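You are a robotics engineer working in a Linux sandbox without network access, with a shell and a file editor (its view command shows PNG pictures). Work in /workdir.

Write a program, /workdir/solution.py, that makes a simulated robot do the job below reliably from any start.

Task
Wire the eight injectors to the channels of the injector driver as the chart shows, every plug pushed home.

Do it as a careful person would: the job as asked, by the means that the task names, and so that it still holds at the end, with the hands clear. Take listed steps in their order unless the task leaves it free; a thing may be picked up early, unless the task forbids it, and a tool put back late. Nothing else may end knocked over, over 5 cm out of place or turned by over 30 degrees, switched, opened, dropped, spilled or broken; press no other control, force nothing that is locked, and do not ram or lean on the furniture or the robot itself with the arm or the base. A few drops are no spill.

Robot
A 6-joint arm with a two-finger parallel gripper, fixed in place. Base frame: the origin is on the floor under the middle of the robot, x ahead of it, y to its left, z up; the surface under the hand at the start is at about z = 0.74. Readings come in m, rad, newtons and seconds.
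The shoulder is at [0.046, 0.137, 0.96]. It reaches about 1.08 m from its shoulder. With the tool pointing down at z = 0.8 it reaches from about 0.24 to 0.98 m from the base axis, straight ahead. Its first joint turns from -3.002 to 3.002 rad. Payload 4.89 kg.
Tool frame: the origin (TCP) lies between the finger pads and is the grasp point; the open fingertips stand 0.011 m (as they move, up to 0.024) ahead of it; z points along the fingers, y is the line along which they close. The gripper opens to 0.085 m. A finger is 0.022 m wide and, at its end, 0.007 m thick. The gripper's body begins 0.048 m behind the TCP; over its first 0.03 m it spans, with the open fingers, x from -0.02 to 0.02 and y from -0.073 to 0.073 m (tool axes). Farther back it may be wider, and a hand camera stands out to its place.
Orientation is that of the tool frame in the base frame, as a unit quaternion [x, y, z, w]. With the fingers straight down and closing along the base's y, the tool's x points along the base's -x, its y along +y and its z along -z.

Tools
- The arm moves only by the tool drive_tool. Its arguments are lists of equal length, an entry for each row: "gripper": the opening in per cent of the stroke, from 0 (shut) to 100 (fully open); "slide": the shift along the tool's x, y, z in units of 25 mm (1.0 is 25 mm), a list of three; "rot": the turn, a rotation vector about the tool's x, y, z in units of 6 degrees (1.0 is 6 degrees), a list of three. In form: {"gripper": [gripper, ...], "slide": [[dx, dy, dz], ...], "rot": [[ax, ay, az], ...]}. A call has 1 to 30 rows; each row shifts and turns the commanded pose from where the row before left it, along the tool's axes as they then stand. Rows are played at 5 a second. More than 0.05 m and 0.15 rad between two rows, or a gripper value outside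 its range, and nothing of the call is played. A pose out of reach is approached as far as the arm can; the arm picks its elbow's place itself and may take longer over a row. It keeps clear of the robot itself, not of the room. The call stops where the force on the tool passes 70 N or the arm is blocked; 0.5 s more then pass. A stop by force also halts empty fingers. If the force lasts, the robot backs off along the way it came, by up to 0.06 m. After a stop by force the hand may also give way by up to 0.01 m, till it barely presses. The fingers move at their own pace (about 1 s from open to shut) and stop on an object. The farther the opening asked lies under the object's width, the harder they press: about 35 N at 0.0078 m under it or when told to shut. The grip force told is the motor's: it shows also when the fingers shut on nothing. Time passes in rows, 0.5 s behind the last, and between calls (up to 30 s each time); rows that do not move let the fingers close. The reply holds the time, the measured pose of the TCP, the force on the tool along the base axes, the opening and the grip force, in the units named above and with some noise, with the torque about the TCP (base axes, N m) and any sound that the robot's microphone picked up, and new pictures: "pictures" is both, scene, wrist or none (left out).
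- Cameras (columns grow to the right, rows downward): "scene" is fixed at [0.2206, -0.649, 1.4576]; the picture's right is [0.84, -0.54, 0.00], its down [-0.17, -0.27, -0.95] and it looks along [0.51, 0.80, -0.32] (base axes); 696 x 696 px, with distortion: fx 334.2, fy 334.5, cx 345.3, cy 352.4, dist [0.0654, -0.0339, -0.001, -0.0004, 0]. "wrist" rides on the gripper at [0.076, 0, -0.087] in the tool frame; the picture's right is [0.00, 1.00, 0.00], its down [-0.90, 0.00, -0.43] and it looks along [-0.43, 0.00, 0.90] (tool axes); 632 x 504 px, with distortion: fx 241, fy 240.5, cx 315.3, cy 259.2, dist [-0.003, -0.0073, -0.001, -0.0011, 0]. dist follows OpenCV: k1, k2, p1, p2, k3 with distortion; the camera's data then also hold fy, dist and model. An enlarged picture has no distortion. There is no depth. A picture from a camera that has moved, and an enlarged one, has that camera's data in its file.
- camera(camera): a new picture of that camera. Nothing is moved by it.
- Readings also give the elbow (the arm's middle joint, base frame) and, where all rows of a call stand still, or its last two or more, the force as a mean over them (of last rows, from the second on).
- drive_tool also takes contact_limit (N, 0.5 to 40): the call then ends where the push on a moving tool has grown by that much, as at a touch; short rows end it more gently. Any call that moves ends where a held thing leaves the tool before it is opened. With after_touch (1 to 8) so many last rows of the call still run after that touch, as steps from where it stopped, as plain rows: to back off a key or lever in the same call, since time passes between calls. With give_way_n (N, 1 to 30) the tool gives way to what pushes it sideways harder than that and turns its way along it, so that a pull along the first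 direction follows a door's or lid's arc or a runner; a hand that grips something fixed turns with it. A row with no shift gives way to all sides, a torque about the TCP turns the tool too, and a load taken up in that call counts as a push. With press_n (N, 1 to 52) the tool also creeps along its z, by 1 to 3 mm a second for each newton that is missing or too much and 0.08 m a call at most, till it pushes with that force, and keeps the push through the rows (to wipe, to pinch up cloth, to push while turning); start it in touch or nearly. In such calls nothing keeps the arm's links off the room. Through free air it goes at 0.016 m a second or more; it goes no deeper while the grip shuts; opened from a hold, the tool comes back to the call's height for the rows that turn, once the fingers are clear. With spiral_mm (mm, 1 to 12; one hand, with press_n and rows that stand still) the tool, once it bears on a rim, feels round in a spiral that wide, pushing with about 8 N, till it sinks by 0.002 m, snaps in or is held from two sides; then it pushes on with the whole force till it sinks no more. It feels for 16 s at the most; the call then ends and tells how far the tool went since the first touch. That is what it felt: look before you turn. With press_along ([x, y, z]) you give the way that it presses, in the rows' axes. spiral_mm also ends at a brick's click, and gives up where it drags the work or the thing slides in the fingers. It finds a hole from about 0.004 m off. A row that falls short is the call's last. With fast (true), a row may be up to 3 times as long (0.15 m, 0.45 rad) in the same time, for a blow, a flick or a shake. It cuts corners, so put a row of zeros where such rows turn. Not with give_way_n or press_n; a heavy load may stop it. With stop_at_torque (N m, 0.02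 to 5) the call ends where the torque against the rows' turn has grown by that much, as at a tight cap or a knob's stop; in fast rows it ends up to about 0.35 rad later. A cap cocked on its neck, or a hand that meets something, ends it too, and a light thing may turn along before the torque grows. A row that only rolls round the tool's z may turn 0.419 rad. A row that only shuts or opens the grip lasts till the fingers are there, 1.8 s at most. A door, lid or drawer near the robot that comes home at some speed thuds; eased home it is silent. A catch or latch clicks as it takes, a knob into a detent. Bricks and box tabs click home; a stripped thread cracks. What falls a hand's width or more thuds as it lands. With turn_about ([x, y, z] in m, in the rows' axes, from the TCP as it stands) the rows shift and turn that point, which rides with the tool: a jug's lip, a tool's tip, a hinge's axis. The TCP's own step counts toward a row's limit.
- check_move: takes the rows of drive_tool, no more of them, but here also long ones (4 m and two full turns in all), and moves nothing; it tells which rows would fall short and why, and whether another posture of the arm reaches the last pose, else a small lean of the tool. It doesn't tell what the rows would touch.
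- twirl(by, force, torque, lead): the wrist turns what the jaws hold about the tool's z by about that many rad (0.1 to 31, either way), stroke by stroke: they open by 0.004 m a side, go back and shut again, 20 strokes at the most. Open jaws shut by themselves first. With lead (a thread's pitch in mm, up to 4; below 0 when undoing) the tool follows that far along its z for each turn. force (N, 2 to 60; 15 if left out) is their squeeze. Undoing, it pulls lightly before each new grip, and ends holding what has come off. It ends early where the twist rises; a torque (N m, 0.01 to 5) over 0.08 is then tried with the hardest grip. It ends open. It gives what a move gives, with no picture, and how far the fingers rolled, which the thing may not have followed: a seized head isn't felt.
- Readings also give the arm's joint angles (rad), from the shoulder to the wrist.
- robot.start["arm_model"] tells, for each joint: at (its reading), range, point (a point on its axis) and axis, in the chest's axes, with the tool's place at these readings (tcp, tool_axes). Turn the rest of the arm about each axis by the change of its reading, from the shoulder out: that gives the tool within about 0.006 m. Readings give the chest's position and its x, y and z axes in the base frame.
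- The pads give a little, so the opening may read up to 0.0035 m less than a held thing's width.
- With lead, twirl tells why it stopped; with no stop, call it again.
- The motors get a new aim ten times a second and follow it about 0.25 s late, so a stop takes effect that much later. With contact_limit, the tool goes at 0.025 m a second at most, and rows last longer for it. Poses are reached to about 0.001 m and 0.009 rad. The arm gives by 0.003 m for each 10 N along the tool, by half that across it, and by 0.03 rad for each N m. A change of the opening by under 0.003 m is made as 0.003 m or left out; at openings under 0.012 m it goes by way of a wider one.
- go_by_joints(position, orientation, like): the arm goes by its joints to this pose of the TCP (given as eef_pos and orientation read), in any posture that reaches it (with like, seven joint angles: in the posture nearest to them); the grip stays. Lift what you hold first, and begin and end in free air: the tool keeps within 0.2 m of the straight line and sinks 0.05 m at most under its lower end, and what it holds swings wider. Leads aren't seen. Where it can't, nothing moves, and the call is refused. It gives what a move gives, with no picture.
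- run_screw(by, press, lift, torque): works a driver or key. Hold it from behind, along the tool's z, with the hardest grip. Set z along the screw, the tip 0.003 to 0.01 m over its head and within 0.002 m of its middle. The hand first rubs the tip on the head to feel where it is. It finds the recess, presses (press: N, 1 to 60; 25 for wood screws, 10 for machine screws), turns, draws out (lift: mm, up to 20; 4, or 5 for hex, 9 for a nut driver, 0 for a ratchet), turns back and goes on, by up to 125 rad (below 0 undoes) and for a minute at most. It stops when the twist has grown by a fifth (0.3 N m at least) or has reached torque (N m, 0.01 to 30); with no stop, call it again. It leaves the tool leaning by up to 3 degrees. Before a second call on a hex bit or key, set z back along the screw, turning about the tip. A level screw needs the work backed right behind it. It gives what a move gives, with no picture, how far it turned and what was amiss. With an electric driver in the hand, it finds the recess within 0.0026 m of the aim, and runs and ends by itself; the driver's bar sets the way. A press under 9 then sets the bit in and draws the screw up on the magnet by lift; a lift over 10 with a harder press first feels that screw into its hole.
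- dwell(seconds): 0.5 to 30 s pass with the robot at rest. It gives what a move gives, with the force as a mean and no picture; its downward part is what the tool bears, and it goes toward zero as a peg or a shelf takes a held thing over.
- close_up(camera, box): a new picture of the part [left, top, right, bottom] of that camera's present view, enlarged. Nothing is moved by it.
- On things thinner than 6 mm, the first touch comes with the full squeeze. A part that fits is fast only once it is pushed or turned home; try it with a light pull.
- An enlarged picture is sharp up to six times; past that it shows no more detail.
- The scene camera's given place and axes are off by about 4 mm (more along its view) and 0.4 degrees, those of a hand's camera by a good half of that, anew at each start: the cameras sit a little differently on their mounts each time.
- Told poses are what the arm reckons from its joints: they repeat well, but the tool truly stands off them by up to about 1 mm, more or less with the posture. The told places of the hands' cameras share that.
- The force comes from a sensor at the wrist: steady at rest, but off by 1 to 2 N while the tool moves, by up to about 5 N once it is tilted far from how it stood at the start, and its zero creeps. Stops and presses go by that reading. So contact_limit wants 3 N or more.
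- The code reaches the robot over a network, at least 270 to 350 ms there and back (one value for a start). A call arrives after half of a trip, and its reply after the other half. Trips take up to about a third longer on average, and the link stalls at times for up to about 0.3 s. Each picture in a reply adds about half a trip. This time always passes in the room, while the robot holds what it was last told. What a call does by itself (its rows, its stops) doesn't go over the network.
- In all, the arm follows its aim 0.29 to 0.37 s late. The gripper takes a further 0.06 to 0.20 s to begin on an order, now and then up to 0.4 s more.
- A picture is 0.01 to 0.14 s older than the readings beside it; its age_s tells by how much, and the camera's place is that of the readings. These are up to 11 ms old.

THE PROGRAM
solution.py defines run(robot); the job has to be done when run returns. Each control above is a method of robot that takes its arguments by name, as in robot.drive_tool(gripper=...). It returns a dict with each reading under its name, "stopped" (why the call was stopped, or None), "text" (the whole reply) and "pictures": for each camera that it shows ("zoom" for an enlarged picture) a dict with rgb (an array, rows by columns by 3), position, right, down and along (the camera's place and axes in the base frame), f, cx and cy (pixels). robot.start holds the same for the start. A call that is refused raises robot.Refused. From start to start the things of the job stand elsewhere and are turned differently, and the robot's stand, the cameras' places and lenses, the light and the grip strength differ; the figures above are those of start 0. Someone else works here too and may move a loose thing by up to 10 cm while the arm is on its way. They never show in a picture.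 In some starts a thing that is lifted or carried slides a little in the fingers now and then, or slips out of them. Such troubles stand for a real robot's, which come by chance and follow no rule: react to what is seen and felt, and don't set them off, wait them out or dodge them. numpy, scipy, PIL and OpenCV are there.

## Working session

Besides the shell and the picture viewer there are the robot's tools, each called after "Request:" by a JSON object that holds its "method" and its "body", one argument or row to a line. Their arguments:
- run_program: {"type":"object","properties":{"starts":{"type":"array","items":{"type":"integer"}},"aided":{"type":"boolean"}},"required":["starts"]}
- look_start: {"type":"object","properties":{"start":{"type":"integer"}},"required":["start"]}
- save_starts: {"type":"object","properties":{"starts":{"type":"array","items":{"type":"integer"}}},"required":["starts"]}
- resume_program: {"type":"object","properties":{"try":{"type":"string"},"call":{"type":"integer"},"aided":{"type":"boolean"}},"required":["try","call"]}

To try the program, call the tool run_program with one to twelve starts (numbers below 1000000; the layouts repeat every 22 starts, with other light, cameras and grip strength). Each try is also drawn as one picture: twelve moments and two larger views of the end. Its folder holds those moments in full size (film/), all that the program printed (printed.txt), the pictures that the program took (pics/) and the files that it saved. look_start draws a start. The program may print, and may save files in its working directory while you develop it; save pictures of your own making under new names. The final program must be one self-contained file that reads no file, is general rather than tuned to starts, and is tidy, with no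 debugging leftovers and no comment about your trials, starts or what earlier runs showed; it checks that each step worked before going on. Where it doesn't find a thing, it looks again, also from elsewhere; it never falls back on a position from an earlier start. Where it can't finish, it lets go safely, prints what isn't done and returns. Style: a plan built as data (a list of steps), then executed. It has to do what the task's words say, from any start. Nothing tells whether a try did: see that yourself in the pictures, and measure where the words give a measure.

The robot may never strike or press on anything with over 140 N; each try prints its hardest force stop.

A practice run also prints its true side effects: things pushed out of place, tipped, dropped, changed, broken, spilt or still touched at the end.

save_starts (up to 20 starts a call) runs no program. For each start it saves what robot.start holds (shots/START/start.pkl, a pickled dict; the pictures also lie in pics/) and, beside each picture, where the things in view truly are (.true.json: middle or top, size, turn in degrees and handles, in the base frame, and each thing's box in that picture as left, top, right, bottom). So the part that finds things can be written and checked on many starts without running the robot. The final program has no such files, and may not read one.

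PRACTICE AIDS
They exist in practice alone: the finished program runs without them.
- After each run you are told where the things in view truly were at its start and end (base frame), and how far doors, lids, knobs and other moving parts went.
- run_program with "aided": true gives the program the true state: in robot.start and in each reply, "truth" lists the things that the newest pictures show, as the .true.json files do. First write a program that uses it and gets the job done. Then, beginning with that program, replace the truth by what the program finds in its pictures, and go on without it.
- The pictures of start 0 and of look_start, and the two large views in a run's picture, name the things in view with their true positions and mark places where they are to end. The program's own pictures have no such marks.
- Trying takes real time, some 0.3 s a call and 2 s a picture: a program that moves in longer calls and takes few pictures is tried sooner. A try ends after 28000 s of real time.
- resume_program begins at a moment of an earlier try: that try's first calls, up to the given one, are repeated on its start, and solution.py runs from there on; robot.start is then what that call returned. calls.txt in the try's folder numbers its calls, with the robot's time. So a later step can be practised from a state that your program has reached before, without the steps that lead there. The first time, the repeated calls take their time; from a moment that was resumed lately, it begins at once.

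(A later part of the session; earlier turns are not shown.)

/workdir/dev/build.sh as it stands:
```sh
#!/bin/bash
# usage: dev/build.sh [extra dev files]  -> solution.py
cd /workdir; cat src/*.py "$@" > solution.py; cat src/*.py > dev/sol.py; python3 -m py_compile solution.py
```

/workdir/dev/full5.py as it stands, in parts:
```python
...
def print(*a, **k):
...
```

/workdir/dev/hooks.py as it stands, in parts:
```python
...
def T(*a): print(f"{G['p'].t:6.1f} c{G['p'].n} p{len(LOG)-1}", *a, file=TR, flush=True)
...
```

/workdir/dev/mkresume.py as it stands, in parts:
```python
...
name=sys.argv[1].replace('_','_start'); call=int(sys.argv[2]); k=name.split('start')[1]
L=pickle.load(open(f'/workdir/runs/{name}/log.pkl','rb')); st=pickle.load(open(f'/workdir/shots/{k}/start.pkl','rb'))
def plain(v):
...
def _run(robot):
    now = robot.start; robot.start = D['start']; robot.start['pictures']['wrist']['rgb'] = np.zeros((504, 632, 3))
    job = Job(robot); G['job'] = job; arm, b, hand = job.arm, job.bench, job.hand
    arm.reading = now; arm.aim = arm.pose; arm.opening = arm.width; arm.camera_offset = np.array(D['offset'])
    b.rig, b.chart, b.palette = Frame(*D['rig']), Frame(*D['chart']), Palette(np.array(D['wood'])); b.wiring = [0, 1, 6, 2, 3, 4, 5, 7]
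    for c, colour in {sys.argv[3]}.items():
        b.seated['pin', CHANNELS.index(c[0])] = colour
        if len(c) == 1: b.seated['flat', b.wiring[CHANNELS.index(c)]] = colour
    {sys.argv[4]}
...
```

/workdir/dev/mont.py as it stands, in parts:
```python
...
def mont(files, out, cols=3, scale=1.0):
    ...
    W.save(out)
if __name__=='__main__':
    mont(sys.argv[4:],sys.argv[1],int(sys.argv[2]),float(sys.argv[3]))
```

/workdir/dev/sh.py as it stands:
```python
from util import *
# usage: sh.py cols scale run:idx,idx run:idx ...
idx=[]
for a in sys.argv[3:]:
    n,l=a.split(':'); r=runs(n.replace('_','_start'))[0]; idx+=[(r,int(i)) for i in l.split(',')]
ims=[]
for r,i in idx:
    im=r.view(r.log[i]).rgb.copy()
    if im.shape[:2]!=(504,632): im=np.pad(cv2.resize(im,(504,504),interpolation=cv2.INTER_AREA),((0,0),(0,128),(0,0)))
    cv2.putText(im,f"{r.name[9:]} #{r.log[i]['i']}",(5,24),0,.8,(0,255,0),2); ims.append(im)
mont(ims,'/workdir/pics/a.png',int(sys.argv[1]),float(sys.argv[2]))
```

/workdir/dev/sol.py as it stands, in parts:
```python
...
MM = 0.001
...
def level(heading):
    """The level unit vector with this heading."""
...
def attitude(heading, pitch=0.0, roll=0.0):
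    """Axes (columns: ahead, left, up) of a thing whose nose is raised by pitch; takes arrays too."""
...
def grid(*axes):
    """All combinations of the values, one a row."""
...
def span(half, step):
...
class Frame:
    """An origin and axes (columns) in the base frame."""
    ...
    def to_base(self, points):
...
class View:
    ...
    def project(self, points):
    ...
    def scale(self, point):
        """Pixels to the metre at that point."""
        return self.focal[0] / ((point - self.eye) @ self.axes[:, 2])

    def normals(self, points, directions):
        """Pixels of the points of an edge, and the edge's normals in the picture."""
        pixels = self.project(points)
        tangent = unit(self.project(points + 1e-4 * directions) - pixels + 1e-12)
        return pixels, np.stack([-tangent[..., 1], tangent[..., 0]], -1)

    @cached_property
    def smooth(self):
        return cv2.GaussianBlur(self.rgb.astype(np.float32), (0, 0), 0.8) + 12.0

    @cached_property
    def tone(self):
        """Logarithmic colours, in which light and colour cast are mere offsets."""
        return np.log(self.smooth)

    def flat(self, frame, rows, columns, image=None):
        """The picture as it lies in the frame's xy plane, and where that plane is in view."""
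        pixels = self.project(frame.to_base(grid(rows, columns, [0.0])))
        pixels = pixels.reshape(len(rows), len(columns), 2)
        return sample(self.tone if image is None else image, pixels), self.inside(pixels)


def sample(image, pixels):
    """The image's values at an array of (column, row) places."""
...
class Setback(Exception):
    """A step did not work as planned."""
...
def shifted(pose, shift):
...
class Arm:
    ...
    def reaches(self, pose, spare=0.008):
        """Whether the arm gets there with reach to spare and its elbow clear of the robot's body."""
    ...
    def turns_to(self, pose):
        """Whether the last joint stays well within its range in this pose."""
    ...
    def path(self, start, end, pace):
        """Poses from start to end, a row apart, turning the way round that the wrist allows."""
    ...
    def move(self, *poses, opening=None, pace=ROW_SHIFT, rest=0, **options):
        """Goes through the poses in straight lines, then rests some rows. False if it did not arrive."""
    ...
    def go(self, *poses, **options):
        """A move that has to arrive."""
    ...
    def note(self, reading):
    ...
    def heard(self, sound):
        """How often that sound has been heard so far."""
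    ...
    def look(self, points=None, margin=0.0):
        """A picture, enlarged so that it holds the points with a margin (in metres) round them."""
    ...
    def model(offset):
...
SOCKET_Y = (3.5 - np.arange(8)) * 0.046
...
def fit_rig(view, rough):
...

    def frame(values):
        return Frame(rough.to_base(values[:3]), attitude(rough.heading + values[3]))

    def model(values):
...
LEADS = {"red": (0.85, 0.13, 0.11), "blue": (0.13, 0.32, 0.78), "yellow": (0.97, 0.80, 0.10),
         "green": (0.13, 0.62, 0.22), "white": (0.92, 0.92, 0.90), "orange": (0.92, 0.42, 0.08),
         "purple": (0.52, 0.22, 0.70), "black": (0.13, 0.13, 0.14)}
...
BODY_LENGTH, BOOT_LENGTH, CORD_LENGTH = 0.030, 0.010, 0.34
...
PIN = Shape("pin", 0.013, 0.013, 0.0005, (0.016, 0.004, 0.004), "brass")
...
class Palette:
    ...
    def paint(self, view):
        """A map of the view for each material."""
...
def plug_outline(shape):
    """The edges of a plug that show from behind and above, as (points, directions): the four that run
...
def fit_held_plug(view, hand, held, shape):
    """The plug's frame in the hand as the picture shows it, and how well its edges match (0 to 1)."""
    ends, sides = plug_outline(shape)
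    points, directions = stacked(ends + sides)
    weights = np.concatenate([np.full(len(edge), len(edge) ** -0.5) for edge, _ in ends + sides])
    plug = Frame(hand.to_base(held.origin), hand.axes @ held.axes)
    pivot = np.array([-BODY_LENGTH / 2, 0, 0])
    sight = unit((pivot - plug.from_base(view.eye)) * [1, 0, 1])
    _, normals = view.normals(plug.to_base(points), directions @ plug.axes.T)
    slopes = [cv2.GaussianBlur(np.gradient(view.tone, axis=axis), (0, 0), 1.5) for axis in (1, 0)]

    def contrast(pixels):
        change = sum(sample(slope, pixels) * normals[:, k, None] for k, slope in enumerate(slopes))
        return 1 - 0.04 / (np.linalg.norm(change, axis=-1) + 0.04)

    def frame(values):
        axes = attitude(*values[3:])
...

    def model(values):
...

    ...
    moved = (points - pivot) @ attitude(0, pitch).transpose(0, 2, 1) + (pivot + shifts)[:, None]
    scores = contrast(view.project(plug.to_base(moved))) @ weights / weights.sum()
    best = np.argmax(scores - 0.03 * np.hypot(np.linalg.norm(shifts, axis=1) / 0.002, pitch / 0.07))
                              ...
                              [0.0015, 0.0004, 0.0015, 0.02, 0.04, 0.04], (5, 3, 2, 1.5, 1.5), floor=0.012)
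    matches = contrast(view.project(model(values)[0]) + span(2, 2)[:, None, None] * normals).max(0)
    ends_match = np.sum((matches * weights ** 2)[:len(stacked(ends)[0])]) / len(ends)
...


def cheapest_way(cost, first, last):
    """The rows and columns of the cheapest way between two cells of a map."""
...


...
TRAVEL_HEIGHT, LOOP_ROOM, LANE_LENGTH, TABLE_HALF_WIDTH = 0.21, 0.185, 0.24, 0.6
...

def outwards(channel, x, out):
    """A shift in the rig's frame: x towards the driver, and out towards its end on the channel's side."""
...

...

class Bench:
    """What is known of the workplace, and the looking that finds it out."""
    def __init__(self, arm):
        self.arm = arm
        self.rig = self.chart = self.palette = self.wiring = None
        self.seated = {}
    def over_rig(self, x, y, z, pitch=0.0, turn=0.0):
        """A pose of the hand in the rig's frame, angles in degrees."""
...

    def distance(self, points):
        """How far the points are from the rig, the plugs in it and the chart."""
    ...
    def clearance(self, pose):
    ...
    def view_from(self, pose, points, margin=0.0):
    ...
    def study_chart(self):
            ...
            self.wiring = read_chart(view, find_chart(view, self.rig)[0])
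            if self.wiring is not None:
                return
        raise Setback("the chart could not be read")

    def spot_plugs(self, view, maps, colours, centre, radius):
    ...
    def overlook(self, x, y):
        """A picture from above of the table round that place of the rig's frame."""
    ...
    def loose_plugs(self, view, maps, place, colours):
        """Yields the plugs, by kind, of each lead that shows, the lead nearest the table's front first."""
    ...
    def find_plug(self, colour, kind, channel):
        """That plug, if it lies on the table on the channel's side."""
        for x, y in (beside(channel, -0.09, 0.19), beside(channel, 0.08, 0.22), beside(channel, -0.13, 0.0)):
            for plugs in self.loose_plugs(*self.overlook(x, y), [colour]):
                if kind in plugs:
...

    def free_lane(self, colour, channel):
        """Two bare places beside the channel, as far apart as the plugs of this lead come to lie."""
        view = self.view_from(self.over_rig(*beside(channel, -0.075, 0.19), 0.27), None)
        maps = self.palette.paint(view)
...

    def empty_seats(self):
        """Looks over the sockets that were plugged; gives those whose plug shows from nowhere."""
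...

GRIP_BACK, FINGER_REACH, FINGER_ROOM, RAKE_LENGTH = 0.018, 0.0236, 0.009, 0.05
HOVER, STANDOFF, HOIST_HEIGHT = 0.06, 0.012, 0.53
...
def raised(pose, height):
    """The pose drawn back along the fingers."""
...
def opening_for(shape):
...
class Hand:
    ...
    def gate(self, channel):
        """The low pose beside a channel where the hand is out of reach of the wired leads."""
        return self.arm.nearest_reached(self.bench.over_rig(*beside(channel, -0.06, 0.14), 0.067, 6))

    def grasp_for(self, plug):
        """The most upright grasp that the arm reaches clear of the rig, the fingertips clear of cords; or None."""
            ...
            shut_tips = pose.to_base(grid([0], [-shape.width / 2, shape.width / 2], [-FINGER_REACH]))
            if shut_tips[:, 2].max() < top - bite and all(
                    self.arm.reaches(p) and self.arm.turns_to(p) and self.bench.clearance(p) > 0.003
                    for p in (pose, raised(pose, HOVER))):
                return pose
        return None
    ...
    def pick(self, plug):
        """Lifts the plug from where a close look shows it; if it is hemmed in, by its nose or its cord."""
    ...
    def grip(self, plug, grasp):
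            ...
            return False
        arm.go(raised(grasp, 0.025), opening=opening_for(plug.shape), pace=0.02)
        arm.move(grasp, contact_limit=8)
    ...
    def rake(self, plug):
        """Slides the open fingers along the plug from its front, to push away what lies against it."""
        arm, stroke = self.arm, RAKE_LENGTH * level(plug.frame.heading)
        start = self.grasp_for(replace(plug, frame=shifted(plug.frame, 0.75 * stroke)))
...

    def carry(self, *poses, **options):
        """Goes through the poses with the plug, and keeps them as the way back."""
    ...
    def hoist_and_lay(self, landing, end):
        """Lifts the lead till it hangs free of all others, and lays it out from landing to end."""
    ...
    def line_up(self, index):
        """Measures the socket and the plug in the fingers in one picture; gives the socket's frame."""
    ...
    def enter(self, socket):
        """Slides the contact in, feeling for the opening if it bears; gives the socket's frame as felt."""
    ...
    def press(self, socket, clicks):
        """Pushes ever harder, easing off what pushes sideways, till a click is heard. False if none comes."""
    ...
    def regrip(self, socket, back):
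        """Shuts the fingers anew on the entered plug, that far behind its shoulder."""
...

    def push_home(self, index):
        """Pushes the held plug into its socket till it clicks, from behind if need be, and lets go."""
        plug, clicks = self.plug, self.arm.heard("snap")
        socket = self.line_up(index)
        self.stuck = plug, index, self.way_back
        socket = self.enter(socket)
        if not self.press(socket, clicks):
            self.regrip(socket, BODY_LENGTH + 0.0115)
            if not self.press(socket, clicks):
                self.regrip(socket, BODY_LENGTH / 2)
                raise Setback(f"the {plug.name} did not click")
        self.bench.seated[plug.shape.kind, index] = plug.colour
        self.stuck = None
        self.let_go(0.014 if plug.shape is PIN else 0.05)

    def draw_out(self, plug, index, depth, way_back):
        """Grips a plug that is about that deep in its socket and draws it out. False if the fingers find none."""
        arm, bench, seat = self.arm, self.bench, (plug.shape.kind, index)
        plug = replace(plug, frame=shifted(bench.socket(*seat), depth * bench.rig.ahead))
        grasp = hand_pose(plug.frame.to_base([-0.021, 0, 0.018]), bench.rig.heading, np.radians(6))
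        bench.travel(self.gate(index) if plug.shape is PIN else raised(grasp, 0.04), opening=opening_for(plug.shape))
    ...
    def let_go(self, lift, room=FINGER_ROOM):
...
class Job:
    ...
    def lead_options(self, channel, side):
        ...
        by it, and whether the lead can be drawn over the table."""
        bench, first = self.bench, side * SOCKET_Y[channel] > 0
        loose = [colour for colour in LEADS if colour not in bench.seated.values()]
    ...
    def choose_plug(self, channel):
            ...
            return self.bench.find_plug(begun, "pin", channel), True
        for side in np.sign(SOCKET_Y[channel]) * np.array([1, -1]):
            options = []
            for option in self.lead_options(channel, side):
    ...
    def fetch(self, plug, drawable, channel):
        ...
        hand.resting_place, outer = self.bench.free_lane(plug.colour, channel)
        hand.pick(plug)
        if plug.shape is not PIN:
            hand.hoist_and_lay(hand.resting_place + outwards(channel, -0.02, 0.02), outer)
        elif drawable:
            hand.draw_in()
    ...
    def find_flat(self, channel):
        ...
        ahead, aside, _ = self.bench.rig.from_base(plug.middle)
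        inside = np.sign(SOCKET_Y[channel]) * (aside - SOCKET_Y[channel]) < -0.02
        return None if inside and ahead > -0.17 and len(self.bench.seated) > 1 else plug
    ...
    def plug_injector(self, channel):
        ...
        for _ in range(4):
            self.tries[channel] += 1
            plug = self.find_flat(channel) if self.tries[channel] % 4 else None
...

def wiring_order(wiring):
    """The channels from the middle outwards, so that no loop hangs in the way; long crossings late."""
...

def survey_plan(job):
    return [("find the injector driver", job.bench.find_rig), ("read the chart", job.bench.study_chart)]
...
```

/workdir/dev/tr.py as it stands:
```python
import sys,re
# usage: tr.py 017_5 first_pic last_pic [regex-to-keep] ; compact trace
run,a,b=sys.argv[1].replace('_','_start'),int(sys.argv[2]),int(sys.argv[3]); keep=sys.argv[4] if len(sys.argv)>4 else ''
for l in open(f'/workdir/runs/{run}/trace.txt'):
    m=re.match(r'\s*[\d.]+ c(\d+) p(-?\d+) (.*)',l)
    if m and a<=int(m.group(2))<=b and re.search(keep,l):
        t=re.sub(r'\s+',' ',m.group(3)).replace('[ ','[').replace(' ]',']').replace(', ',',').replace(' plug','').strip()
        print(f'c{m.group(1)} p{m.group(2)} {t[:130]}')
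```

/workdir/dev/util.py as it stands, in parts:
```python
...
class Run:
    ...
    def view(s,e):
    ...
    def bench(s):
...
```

```bash
cd /workdir; grep -n "STEP" runs/021_start114/trace.txt | tail -9 | cut -c1-60; python3 - <<'EOF'
import sys; sys.path.insert(0,'/workdir/dev')
from util import *
r=Run('021_start114'); n=len(r.log); print(n); print([(e['i'],e['who'][0][:4]) for e in r.log[n-70:] if e['who'][0] in('view_from','line_up')])
EOF
awk '/STEP plug_channel A/{f=1} f' runs/021_start114/trace.txt | grep -E "mv|adv|held|socket|STEP" | cut -c8-130 | sed 's/  */ /g'
```

```text
230: 648.9 c313 p108 STEP plug_injector H
249: 711.5 c338 p116 STEP plug_channel C
268: 764.3 c363 p123 STEP plug_injector C
290: 848.0 c391 p130 STEP plug_channel B
311: 901.5 c416 p137 STEP plug_injector B
332: 969.8 c443 p145 STEP plug_channel A
350:1016.9 c470 p154 STEP plug_injector A
368:1074.6 c495 p161 STEP inspect
370:1079.3 c499 p163 STEP withdraw
166
[(99, 'view'), (101, 'line'), (102, 'view'), (106, 'view'), (108, 'line'), (109, 'view'), (114, 'view'), (116, 'line'), (117, 'view'), (121, 'view'), (123, 'line'), (124, 'view'), (128, 'view'), (130, 'line'), (131, 'view'), (135, 'view'), (137, 'line'), (138, 'view'), (143, 'view'), (145, 'line'), (146, 'view'), (147, 'view'), (151, 'view'), (152, 'view'), (154, 'line'), (155, 'view'), (159, 'view'), (161, 'line'), (162, 'view'), (163, 'view'), (164, 'view')]
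c443 p145 STEP plug_channel A
c461 p153 mv draw_in [-93, 241, 61] 0 F [-1.3, 0.4, 0.2] w 13.2 
c462 p153 mv bring_to_channel [-48, 161, 54] 0 F [-0.4, 0.1, 0.5] w 13.2 
c463 p154 socket pin [0.4 0.5 0.6] 0.75
c463 p154 held pin [ 17.3 0. -25.7] tip [ 0.1 -0.1 0.9] [-0.3 1. 0.1] 0.81
c464 p154 adv -19.0 [-19.3 0.1 0.7] [-0.1 -0.2 0.3] 12.8
c465 p154 adv -11.0 [-11.6 -0.4 -0.3] [-2.1 -1.1 -0.2] 12.8
c466 p154 adv -8.0 [-8.7 -0.2 -0.1] [-3.5 -1. 0.9] 12.8
c467 p154 adv 7.0 [-0.8 -0.1 -0.8] [-24. -3.3 3.2] 12.8 heard: snap
c468 p154 adv 0.2 [-1.3 -0.3 -0.1] [-8.4 -2. 1.7] 12.8
c470 p154 STEP plug_injector A
c471 p154 mv climb [-40, 300, 210] 0 F [-0.7, 0.1, 0.3] w 22.0 
c485 p160 mv bring_to_injector [-70, 351, 70] 39 F [-0.1, -0.1, 1.0] w 16.8 
c486 p160 mv climb [-61, 301, 210] 0 F [0.1, -0.5, 0.2] w 16.8 
c487 p160 mv bring_to_injector [47, 162, 169] 0 F [-0.1, 0.2, 0.8] w 16.8 
c488 p161 socket flat [-0. 0. 0.3] 0.67
c488 p161 held flat [ 18.3 -0. -25. ] tip [ 0.5 0.2 -0.5] [ 0.2 0.7 -0. ] 0.8
c489 p161 adv -13.0 [-12.6 0.4 0.6] [-0.6 0.5 0.6] 16.8
c490 p161 adv -5.0 [-6.7 0.5 -0.4] [-7.1 -0.2 1.3] 16.8
c491 p161 adv -2.0 [-4.4 0.4 -0.2] [-10.4 -0.8 2.6] 16.8
c492 p161 adv 7.0 [ 0.7 0.2 -1.3] [-18.9 -0.2 1.2] 16.8 heard: snap
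c493 p161 adv 1.7 [ 0.8 0.2 -0.3] [-5.1 -1.1 0.7] 16.8
c495 p161 STEP inspect
c499 p163 STEP withdraw
c500 p163 mv withdraw [-1, -90, 329] 0 F [-0.4, -0.3, 0.8] w 84.8 
```

```bash
cd /workdir && python3 - <<'EOF'
import sys; sys.path.insert(0,'/workdir/dev')
from util import *
r=Run('021_start114'); ims=[]
P=r.rig.to_base([-0.02,0.14,0.03])
for i in (146,154,155,162,164,165):
    v=r.view(r.log[i]); u,w=v.project(P); h=int(0.07*v.scale(P))
    im=np.pad(v.rgb,((400,400),(400,400),(0,0)))[int(w)+400-h:int(w)+400+h,int(u)+400-h:int(u)+400+h] if i!=154 else v.rgb[:,64:568]
    ims.append(cv2.resize(im,(440,440),interpolation=cv2.INTER_CUBIC))
mont(ims,'/workdir/pics/a.png',3,1.0)
EOF
```

```text
(no output)
```

View /workdir/pics/a.png

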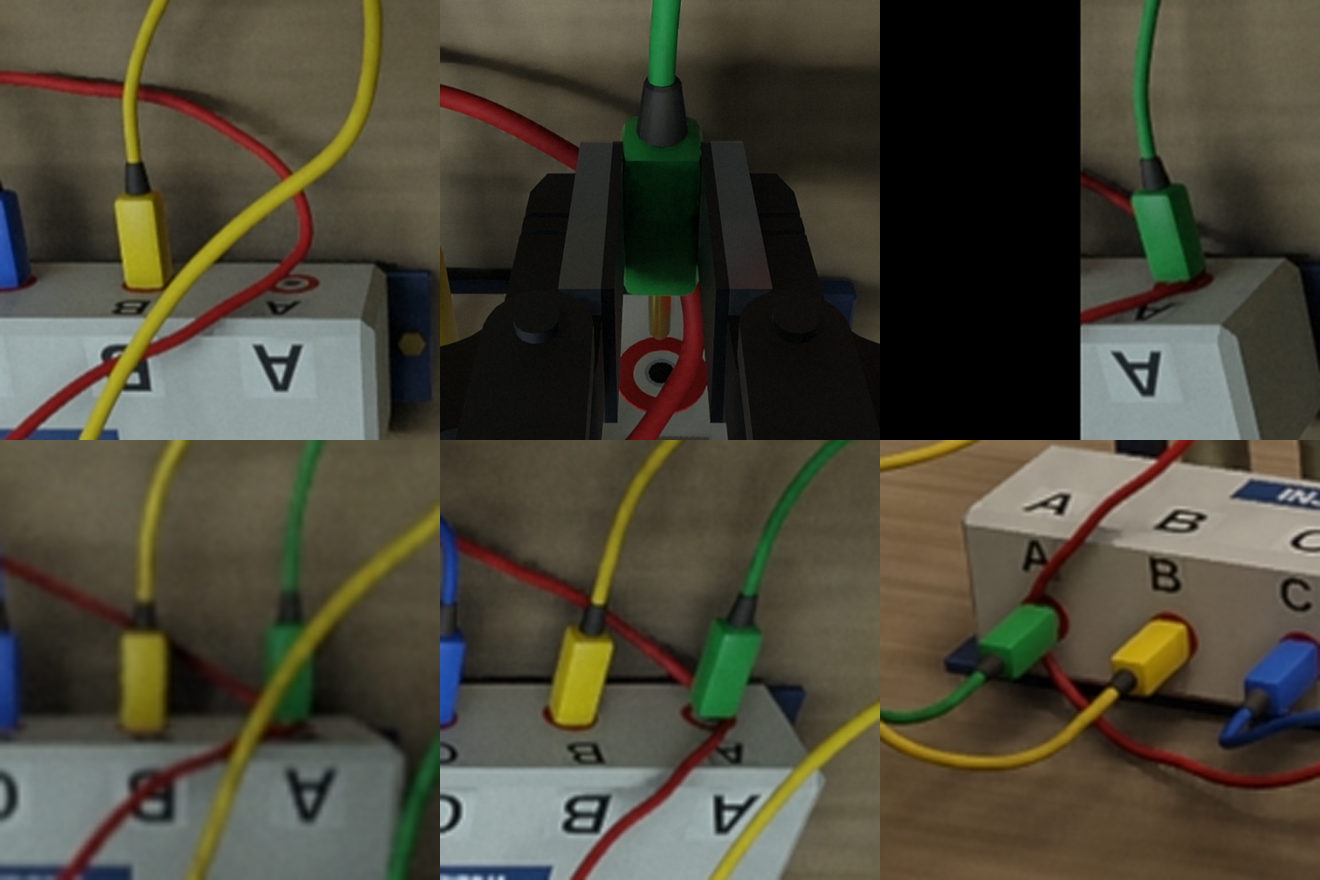

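```bash
cd /workdir && cat > dev/t_loop.py <<'EOF'
from util import *
import re
# top views of the front of the rig at given steps: t_loop.py RUN starts step(s)
def pic_after(r, step, who=('view_from',)):
    for l in open(r.dir+'/trace.txt'):
        m=re.search(r' p(\d+) STEP '+step,l)
        if m: return [e for e in r.log[int(m[1])+1:] if e['who'][0] in who and e['who'][1]=='free_lane'][0]
if __name__=='__main__':
    ims=[]
    for s in sys.argv[2].split(','):
        r=Run(f'{sys.argv[1]}_start{s}')
        for step in sys.argv[3].split(','):
            e=pic_after(r,step); v=r.view(e)
            im=v.flat(Frame(r.rig.to_base([0,0,0.06]),r.rig.axes),np.arange(0.09,-0.19,-0.001),np.arange(0.27,-0.05,-0.001),v.rgb)[0].copy()
            cv2.putText(im,f"{s} {step[5:9]}{step[-1]}",(5,20),0,.6,(0,255,0),2); ims.append(im)
    mont(ims,'/workdir/pics/a.png',int(sys.argv[4]),1.0)
EOF
cd dev && python3 t_loop.py 021 110,111,112,113,114,115,116,117,118,119,120,121 'plug_channel C' 4; cd ..; for s in 110 111 112 113 114 115 116 117 118 119 120 121; do echo $s $(awk '/STEP/{st=$5$6} /mv climb.*stopped/{printf "%s ", st}' runs/021_start$s/trace.txt); done
```

```text
110
111
112
113 plug_injectorC plug_injectorC
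114 plug_injectorC plug_injectorC plug_injectorB
115
116 plug_injectorC plug_injectorC plug_injectorB
117
118
119
120
121
```

View /workdir/pics/a.png

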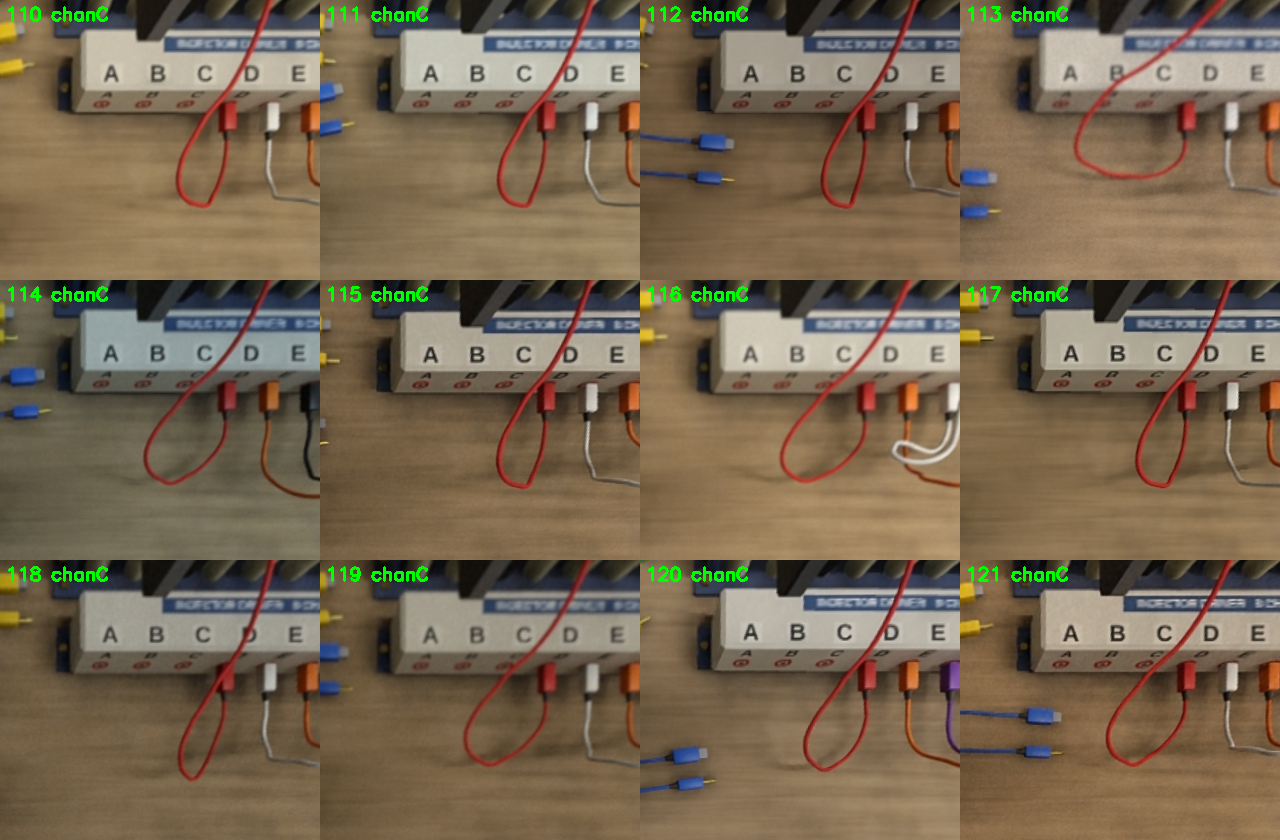

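```bash
cd /workdir/dev && sed -i 's/np.arange(0.27,-0.05,-0.001)/np.arange(Y0,Y0-0.32,-0.001)/; s/^import re/import re\nY0=float(os.environ.get("Y0",0.27))/' t_loop.py && Y0=0.2 python3 t_loop.py 021 110,113,114,116 'plug_channel E,plug_injector E,plug_channel F,plug_channel H' 4; cd ..; for s in 110 111 113 114 116 119; do echo $s; awk '/STEP plug_channel E/{exit} /chose|  grip|lay_down/{print}' runs/021_start$s/trace.txt | cut -c17-80; done
```

```text
110
chose red pin plug draw
 grip red pin plug True [-150, 196, 29] -108 12.7
 grip red flat plug True [-87, 150, 30] 44 17.2
111
chose red pin plug draw
 grip red pin plug True [-146, 148, 29] -94 12.7
 grip red flat plug True [-82, 129, 29] 38 16.7
113
chose red pin plug hoist
 grip red pin plug True [-90, 141, 30] -59 12.9
 grip red flat plug True [-133, 305, 30] 104 16.8
114
chose red pin plug hoist
 grip red pin plug True [-146, 166, 30] -60 13.2
 grip red flat plug True [-112, 246, 29] 65 16.8
116
hose red pin plug hoist
 grip red pin plug True [-151, 194, 30] -52 12.8
 grip red flat plug True [-78, 275, 30] 64 16.6
119
hose red pin plug hoist
 grip red pin plug True [-93, 245, 29] -99 12.7
 grip red flat plug True [-112, 271, 30] 74 17.3
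```

View /workdir/pics/a.png

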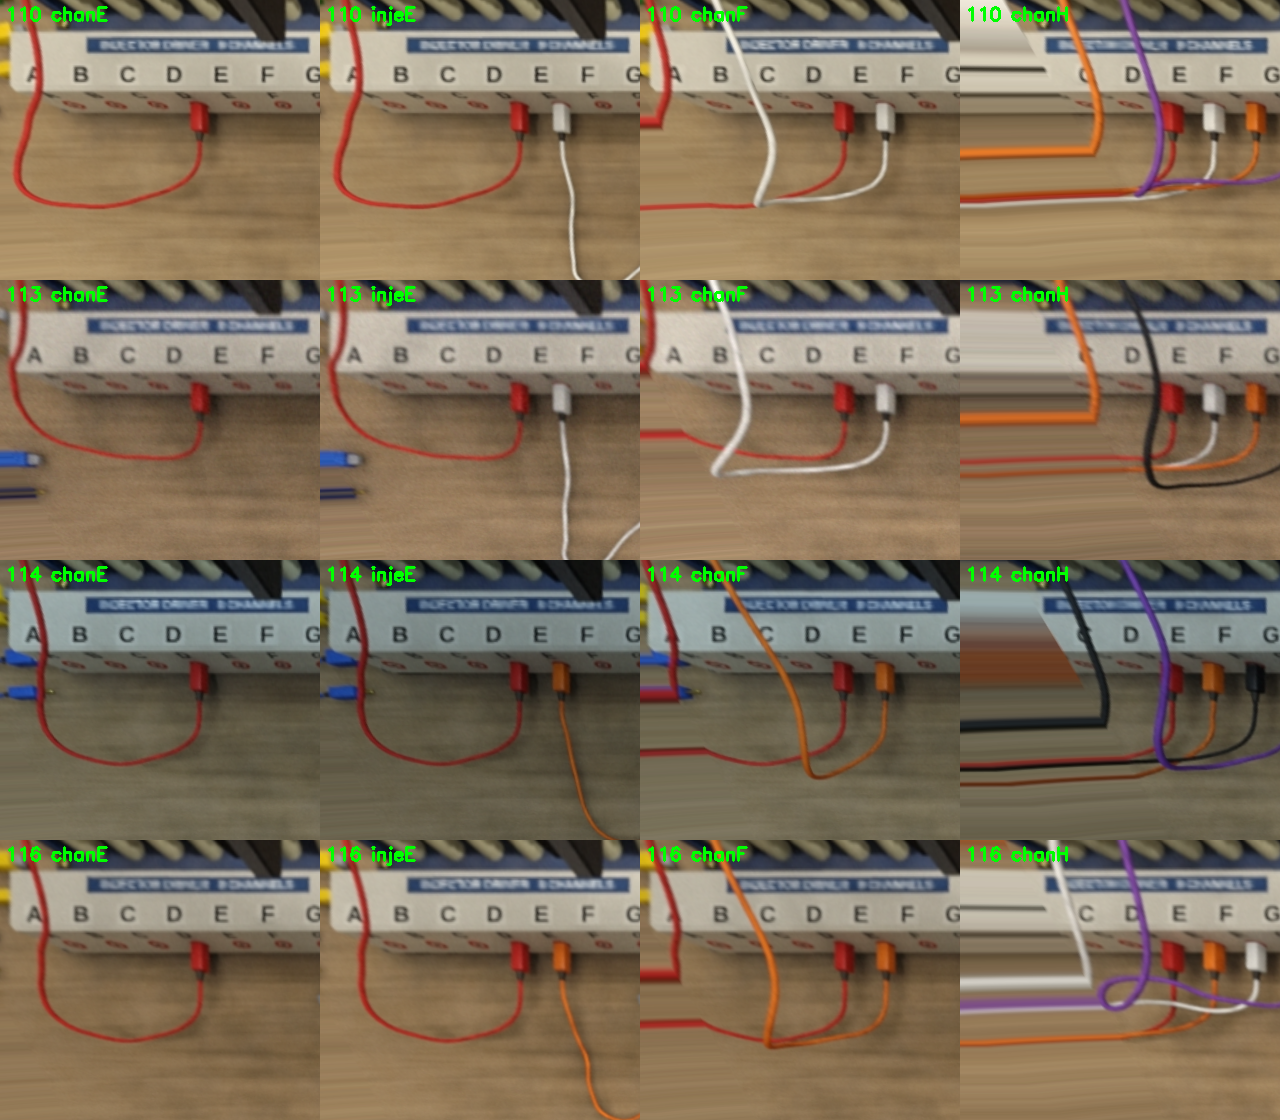

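```bash
cd /workdir && for f in runs/01[89]_*/trace.txt; do awk '/STEP/{st=$(NF-1)$NF} /mv climb.*stopped/{printf "%s:%s ", FILENAME, st}' $f | sed 's/runs.//g; s/.trace.txt//g'; done; echo; python3 dev/tr.py 021_118 112 135 'mv|STEP|grip|chose|SETB|RAKE|lane|chart|saw black' | cut -c1-150 | head -50
```

```text
019_start20:plug_injectorC 019_start20:plug_injectorC 019_start20:plug_injectorB 
c310 p116 saw black flat [216,-192,6] 72 0.91
c311 p117 saw black flat [19,-199,6] -180 0.0
c312 p118 saw black flat [174,-180,6] 72 0.0
c313 p119 saw black flat [38,-199,6] 0 0.0
c316 p121 saw black pin [9,-199,10] 171 0.17 TILT12
c318 p123 chose black flat hoist
c320 p124 lane [[-90.0,-241.0],[-100.0,-481.0]]
c322 p125 chart True ([232,92,0],3)
c324 p126 saw black flat [216,-194,6] 70 0.93
c324 p126 grip black flat False [195,-228,84] 82 50.4
c324 p126 grip black nose False [195,-228,84] 82 50.4
c329 p126 grip black cord False [199,-230,50] 80 8.6
c330 p126 mv rake [211,-193,52] 78 F [0.8,-4.1,0.0] w 25.6 stopped in row 4: the force on the tool passed its limit at 86 N (the
c330 p126 SETBACK the arm did not arrive: stopped in row 4: the force on the tool passed its limit at 86 N (the readings are from after the 
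c331 p127 STEP_channel H
c332 p127 mv view_from [-43,-206,274] -2 F [-0.1,-0.6,-0.3] w 85.3 it fell short
c332 p127 SETBACK the arm did not arrive: it fell short
c333 p128 STEP_channel H
c336 p130 saw black flat [15,-197,6] -179 0.0
c337 p131 saw black flat [31,-198,6] 0 0.0
```

```bash
cd /workdir && python3 dev/tr.py 021_118 129 175 'mv|STEP|  grip|chose|SETB|RAKE' | cut -c1-130 | head -24; grep -n -i -B1 -A1 "86 N" runs/021_start118/calls.txt | cut -c1-400; cd dev; python3 sh.py 3 0.75 021_118:126,127,128
```

```text
c355 p147 chose black flat hoist
c361 p150 grip black flat False [194,-228,85] 81 50.4
c361 p150 grip black nose False [194,-228,85] 81 50.4
c364 p150 grip black cord True [201,-229,25] 80 3.2
c366 p150 mv hoist_and_lay [197,-230,530] 75 F [-0.2,-1.8,-0.2] w 3.2
c368 p150 mv hoist_and_lay [-91,-283,440] -70 F [0.0,-0.9,-0.2] w 3.2
c369 p150 mv hoist_and_lay [-101,-479,60] -70 F [0.0,-0.6,0.0] w 3.2
c370 p150 mv lay_down [-101,-479,60] -70 F [-0.1,-1.1,-0.5] w 3.2
c371 p150 mv lay_down [-100,-481,34] -70 F [-0.1,-0.9,0.1] w 3.2
c384 p155 grip black pin True [-68,-293,29] 56 13.3
c386 p155 mv draw_in [-93,-241,60] 0 F [0.3,-0.8,-0.8] w 13.0
c387 p155 mv bring_to_channel [-49,-160,52] 0 F [-0.6,-0.3,-0.5] w 13.0
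c395 p156 STEP_injector H
c396 p156 mv climb [-40,-300,211] 0 F [-0.2,-0.4,-0.8] w 22.0
c408 p162 grip black flat True [-135,-275,30] -109 16.9
c409 p162 mv bring_to_injector [-133,-271,64] -109 F [-0.2,-0.6,-0.9] w 16.9
c410 p162 mv climb [-60,-301,210] 0 F [0.1,-0.6,-1.0] w 17.3
c411 p162 mv bring_to_injector [48,-161,169] 0 F [-0.5,-0.6,-0.8] w 17.3
c419 p163 STEP_channel C
c424 p167 chose blue pin hoist
c431 p169 grip blue pin True [-14,319,29] -98 13.3
c433 p169 mv hoist_and_lay [-14,321,531] -98 F [-0.4,-0.8,-0.9] w 13.0
c434 p169 mv hoist_and_lay [-81,366,441] -70 F [-0.1,-0.9,-0.6] w 13.3
c435 p169 mv hoist_and_lay [-91,152,59] -70 F [0.1,-0.6,-0.2] w 13.0
```

View /workdir/pics/a.png

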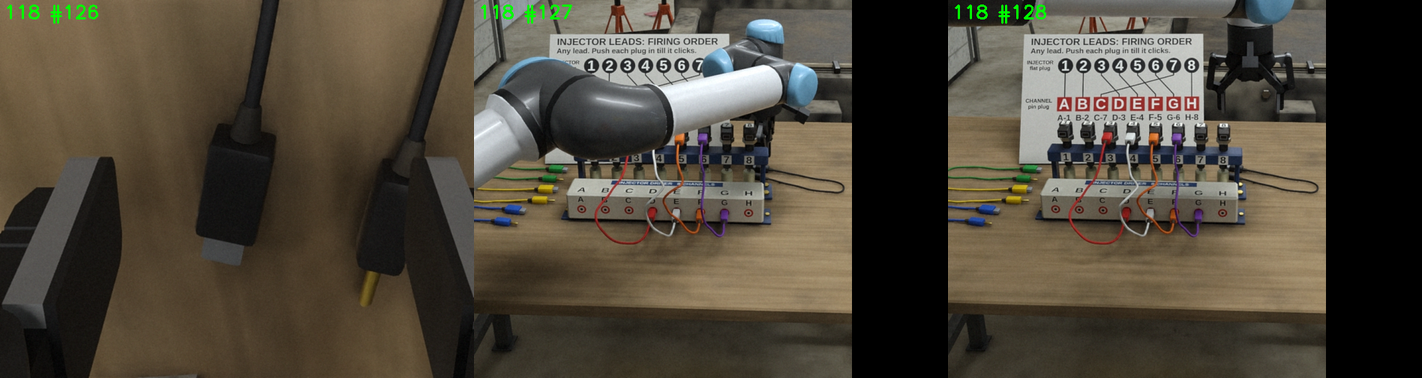

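```bash
cd /workdir && cat > dev/ed.py <<'EOF'
def sub(p, old, new, n=1):
    p='/workdir/src/'+p; s=open(p).read(); assert s.count(old)==n, (p, old, s.count(old)); open(p,'w').write(s.replace(old,new))
def between(p, a, b):
    s=open('/workdir/src/'+p).read(); i=s.index(a); return s[i:s.index(b,i)]
EOF
python3 - <<'EOF'
import sys,re; sys.path.insert(0,'dev')
from ed import *
# sides
sub('50_bench.py',between('50_bench.py','def outwards(','class Bench'),'''def working_sides(wiring):
    """For each channel the side that its lead is laid out on, 1 for left and -1 for right. A loop sags to
    that side, and would hang before the next socket if its injector were on that side too."""
    lean = np.sign(SOCKET_Y[wiring] - SOCKET_Y)
    splits = [np.where(np.arange(8) < count, 1, -1) for count in (4, 3, 5)]
    return min(splits, key=lambda sides: np.sum(sides == lean))


''')
sub('50_bench.py','self.palette = self.wiring = None','self.palette = self.wiring = self.sides = None')
sub('50_bench.py','''    def distance(self, points):''','''    def outwards(self, channel, x, out):
        """A shift in the rig's frame: x towards the driver, and out towards the channel's side."""
        return np.stack([x, out * self.sides[channel]], -1)

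    def beside(self, channel, x, out):
        return self.outwards(channel, x, out) + [0, SOCKET_Y[channel]]

    def distance(self, points):''')
sub('50_bench.py','''            if self.wiring is not None:
                return
''','''            if self.wiring is not None:
                self.sides = working_sides(self.wiring)
                return
''')
sub('50_bench.py','''        for x, y in (beside(channel, -0.09, 0.19), beside(channel, 0.08, 0.22), beside(channel, -0.13, 0.0)):
            for plugs in self.loose_plugs(*self.overlook(x, y), [colour]):''','''        for x, out in ((-0.09, 0.19), (0.08, 0.22), (-0.13, 0.0)):
            for plugs in self.loose_plugs(*self.overlook(*self.beside(channel, x, out)), [colour]):''')
sub('50_bench.py',between('50_bench.py','        view = self.view_from(self.over_rig(*beside(channel, -0.075','    def empty_seats'),'''        view = self.view_from(self.over_rig(*self.beside(channel, -0.075, 0.19), 0.27), None)
        maps = self.palette.paint(view)
        clutter = cv2.GaussianBlur(np.max([maps[other] for other in LEADS if other != colour], 0), (0, 0), 3) ** 3

        def barest(wanted, choices, patch):
            shifts, patch = (self.outwards(channel, *grid(*(np.arange(low, high + MM, step) for low, high in box)).T)
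                             for box, step in ((choices, 0.01), (patch, 0.004)))
            around = np.insert(wanted + shifts[:, None] + patch, 2, 0.005, axis=2)
            cost = sample(clutter, view.project(self.rig.to_base(around))).mean(1)
            return wanted + shifts[np.argmin(cost + 0.05 * np.linalg.norm(shifts, axis=1))]

        inner = barest(self.beside(channel, -0.09, 0.08), ((-0.05, 0.01), (0, 0.08)), ((-0.032, 0.06), (-0.04, 0.04)))
        outer = [0, inner[1]] + self.outwards(channel, -0.1, LANE_LENGTH)
        return inner, barest(outer, ((-0.05, 0.04), (-0.03, 0.05)), ((-0.036, 0.036), (-0.11, 0.02)))

''')
sub('60_skills.py','self.bench.over_rig(*beside(channel','self.bench.over_rig(*self.bench.beside(channel')
sub('70_job.py','side * SOCKET_Y[channel] > 0','side == self.bench.sides[channel]')
sub('70_job.py','''        for side in np.sign(SOCKET_Y[channel]) * np.array([1, -1]):
''','''        first = self.bench.sides[channel] if self.tries["pin", channel] else np.sign(SOCKET_Y[channel])
        for side in (first, -first):
''')
sub('70_job.py','''        hand.pick(plug)
        if plug.shape is not PIN:
            hand.hoist_and_lay(hand.resting_place + outwards(channel''','''        hand.pick(plug)
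        self.tries["pin", channel] += 1
        if plug.shape is not PIN:
            hand.hoist_and_lay(hand.resting_place + self.bench.outwards(channel''')
sub('70_job.py','np.sign(SOCKET_Y[channel]) * (aside','self.bench.sides[channel] * (aside')
sub('70_job.py','self.tries[channel]','self.tries["flat", channel]',2)
sub('70_job.py',between('70_job.py','def wiring_order','def survey_plan'),'''def wiring_order(wiring, sides):
    """The channels from the middle outwards, so that no loop hangs in the way; long crossings late."""
    rows, order = [np.flatnonzero(sides > 0)[::-1].tolist(), np.flatnonzero(sides < 0).tolist()], []
    while any(rows):
        order.append(min(filter(None, rows), key=lambda row: abs(wiring[row[0]] - row[0])).pop(0))
    return order


''')
sub('70_job.py','wiring_order(wiring):','wiring_order(wiring, job.bench.sides):')
# rake, approach by feel
sub('60_skills.py','''            if shut_tips[:, 2].max() < top - bite and all(
                    self.arm.reaches(p) and self.arm.turns_to(p) and self.bench.clearance(p) > 0.003
                    for p in (pose, raised(pose, HOVER))):
''','''            if shut_tips[:, 2].max() < top - bite and self.gets_to(pose):
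''')
sub('60_skills.py','''    def grasp_for(self, plug):''','''    def gets_to(self, grasp):
        """Whether the arm can go down to the grasp, clear of the rig and the chart."""
        return all(self.arm.reaches(pose) and self.arm.turns_to(pose) and self.bench.clearance(pose) > 0.003
                   for pose in (grasp, raised(grasp, HOVER)))

    def grasp_for(self, plug):''')
sub('60_skills.py',between('60_skills.py','        arm, stroke = self.arm, RAKE','    def carry('),'''        arm, grasp = self.arm, self.grasp_for(plug)
        start = grasp and shifted(grasp, RAKE_LENGTH * level(plug.frame.heading))
        if start and self.gets_to(start):
            arm.go(raised(start, 0.025), opening=opening_for(plug.shape), contact_limit=12)
            arm.move(start, grasp, contact_limit=8)
            arm.move(raised(arm.aim, 0.025))

''')
sub('60_skills.py','0.0236, 0.009, 0.05','0.0236, 0.009, 0.04')
sub('60_skills.py','arm.go(raised(grasp, 0.025), opening=opening_for(plug.shape), pace=0.02)','arm.go(raised(grasp, 0.025), opening=opening_for(plug.shape), contact_limit=12)')
# seat gap
sub('10_geometry.py','''    def flat(self, frame''','''    @cached_property
    def slopes(self):
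        return [cv2.GaussianBlur(np.gradient(self.tone, axis=axis), (0, 0), 1.5) for axis in (1, 0)]

    def contrast(self, pixels, normals):
        """How clear an edge with these normals is at each of the pixels (0 to 1)."""
        change = sum(sample(slope, pixels) * normals[:, k, None] for k, slope in enumerate(self.slopes))
        return 1 - 0.04 / (np.linalg.norm(change, axis=-1) + 0.04)

    def flat(self, frame''')
sub('40_plugs.py',between('40_plugs.py','    slopes = [cv2','\n    def frame(values)'),'')
sub('40_plugs.py','contrast(view.project(plug.to_base(moved)))','view.contrast(view.project(plug.to_base(moved)), normals)')
sub('40_plugs.py','contrast(view.project(model(values)[0]) + span(2, 2)[:, None, None] * normals)','view.contrast(view.project(model(values)[0]) + span(2, 2)[:, None, None] * normals, normals)')
sub('40_plugs.py','''def cheapest_way(''','''def seat_gap(view, socket, shape):
    """How far the shoulder of a plug stands off its socket, by the edges that run across the plug."""
    shoulder, rear, _, boot_end = plug_outline(shape)[0]
    gap, pitch = grid(np.arange(-0.002, 0.008, 0.0002), np.radians(span(4, 0.5))).T
    scores = -0.3 * np.abs(pitch)
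    for points, directions in (shoulder, rear, boot_end):
        _, normals = view.normals(socket.to_base(points), directions @ socket.axes.T)
        moved = points @ attitude(0, pitch).transpose(0, 2, 1) - gap[:, None, None] * [1, 0, 0]
        scores = scores + view.contrast(view.project(socket.to_base(moved)), normals).mean(1)
    return float(gap[scores.argmax()])


def cheapest_way(''')
sub('60_skills.py',between('60_skills.py','    def push_home(','    def draw_out('),'''    def push_home(self, index):
        """Pushes the held plug into its socket till it clicks, from behind if need be, lets go, and
        looks that no cord is pinched under its shoulder."""
        plug, clicks = self.plug, self.arm.heard("snap")
        seen = self.line_up(index)
        self.stuck = plug, index, self.way_back
        socket = self.enter(seen)
        if not self.press(socket, clicks):
            self.regrip(socket, BODY_LENGTH + 0.0115)
            if not self.press(socket, clicks):
                self.regrip(socket, BODY_LENGTH / 2)
                raise Setback(f"the {plug.name} did not click")
        self.let_go(0.014 if plug.shape is PIN else 0.05)
        view = self.arm.look(seen.to_base([[0, 0, 0], [-0.04, 0, 0]]), 0.012)
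        if seat_gap(view, seen, plug.shape) > 0.002:
            raise Setback(f"the {plug.name} stands off its socket")
        self.bench.seated[plug.shape.kind, index] = plug.colour
        self.stuck = None

''')
EOF
cat >> dev/hooks.py <<'EOF'
_gap = seat_gap; ACT_ON_GAP = False
def seat_gap(view, socket, shape):
    g = _gap(view, socket, shape); note(seat=(socket.origin, socket.axes), kind=shape.kind); T('  gap', shape.kind, round(g*1e3, 1))
    return g*ACT_ON_GAP
EOF
sed -i "s/b.wiring = \[0, 1, 6, 2, 3, 4, 5, 7\]/b.wiring = [0, 1, 6, 2, 3, 4, 5, 7]; b.sides = working_sides(b.wiring)/; s#/workdir/shots/{k}/#/workdir/shots/{k}/#" dev/mkresume.py
dev/build.sh dev/hooks.py dev/full5.py && cd dev && python3 -c "
from sol import *
w=[0,1,6,2,3,4,5,7]; s=working_sides(w); print(s, wiring_order(w,s)); w=list(range(8)); s=working_sides(w); print(s, wiring_order(w,s))" && python3 t_held6.py '019_start18' && grep -n "beside\|outwards" ../src/*.py | grep -v "self\.\|bench\.\|\"" 
```

```text
[ 1  1  1 -1 -1 -1 -1 -1] [3, 4, 5, 6, 7, 2, 1, 0]
[ 1  1  1  1 -1 -1 -1 -1] [3, 2, 1, 0, 4, 5, 6, 7]
[(np.float64(0.43), '18', 106), (np.float64(0.78), '18', 34), (np.float64(0.78), '18', 86), (np.float64(0.79), '18', 78), (np.float64(0.8), '18', 58), (np.float64(0.81), '18', 41)]
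../src/40_plugs.py:243:    beside = ndimage.maximum_filter(ndimage.grey_opening(other * (1 - own), 2), 7)[way]
../src/40_plugs.py:244:    touches = covered.any() or (beside[8:-8] > 0.6).any() or abs(run[-1] - CORD_LENGTH) > 0.06
```

Request:
{"method": "save_starts", "body": {
  "starts": [114]
}}

```text
shots/114: start.pkl, pics/000_scene.true.json, pics/000_wrist.true.json
```

```bash
cd /workdir && python3 dev/mkresume.py 021_114 443 "dict(D='red',E='orange',F='black',G='purple',H='white',C='blue',B='yellow')" "global ACT_ON_GAP; ACT_ON_GAP = True; job.execute([('a', job.plug_channel, 0), ('a', job.plug_injector, 0)])" && dev/build.sh dev/hooks.py dev/full5.py dev/resume.py && echo built
```

```text
built
```

Request:
{"method": "resume_program", "body": {
  "try": "021_start114",
  "call": 443
}}

```text
start 114: the program ran to its end; ended at 1266 s after 119 calls; force stops 0; side effects: none; picture: runs/023_start114/film.png
truly, at the start (base frame, m): red injector lead middle [0.253, 0.358, 0.743]; red pin plug middle [0.356, 0.312, 0.746], turned -103.0 degrees; red flat plug middle [0.363, 0.353, 0.746], turned -104.0 degrees; blue injector lead middle [0.312, 0.543, 0.743]; blue pin plug middle [0.383, 0.454, 0.746], turned -131.0 degrees; blue flat plug middle [0.408, 0.488, 0.746], turned -131.0 degrees; yellow injector lead middle [0.347, 0.631, 0.743]; yellow pin plug middle [0.417, 0.544, 0.746], turned -133.0 degrees; yellow flat plug middle [0.436, 0.567, 0.746], turned -135.0 degrees; green injector lead middle [0.376, 0.696, 0.743]; green pin plug middle [0.468, 0.631, 0.746], turned -116.0 degrees; green flat plug middle [0.483, 0.667, 0.746], turned -115.0 degrees; white injector lead middle [0.817, -0.019, 0.744];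 white pin plug middle [0.704, 0.003, 0.746], turned 70.0 degrees; white flat plug middle [0.724, 0.036, 0.746], turned 70.0 degrees; orange injector lead middle [0.708, 0.031, 0.747]
truly, at the end (base frame, m): red injector lead middle [0.487, 0.366, 0.792]; red pin plug middle [0.544, 0.308, 0.77], turned -45.0 degrees; red flat plug middle [0.572, 0.403, 0.885], turned -48.0 degrees; blue injector lead middle [0.554, 0.24, 0.838]; blue pin plug middle [0.512, 0.341, 0.77], turned -45.0 degrees; blue flat plug middle [0.704, 0.272, 0.886], turned -45.0 degrees; yellow injector lead middle [0.425, 0.36, 0.829]; yellow pin plug middle [0.479, 0.373, 0.77], turned -45.0 degrees; yellow flat plug middle [0.541, 0.435, 0.886], turned -45.0 degrees; green injector lead middle [0.319, 0.38, 0.748]; green pin plug middle [0.445, 0.403, 0.77], turned -45.0 degrees; green flat plug middle [0.304, 0.522, 0.746], turned -6.0 degrees; white injector lead middle [0.686, 0.122, 0.835]; white pin plug middle [0.674, 0.178, 0.77], turned 148.0 degrees; white flat plug middle [0.736, 0.24, 0.886], turned -45.0 degrees; orange injector lead middle [0.556, 0.249, 0.84]
Could not a.
snaps; 6; pops; 5; thuds; 0; chan A p9: the green pin plug stands off its socket; chan A p12: the green pin plug stands off its socket; chan A p15: the green pin plug stands off its socket; chan A p18: the green pin plug stands off its socket
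```

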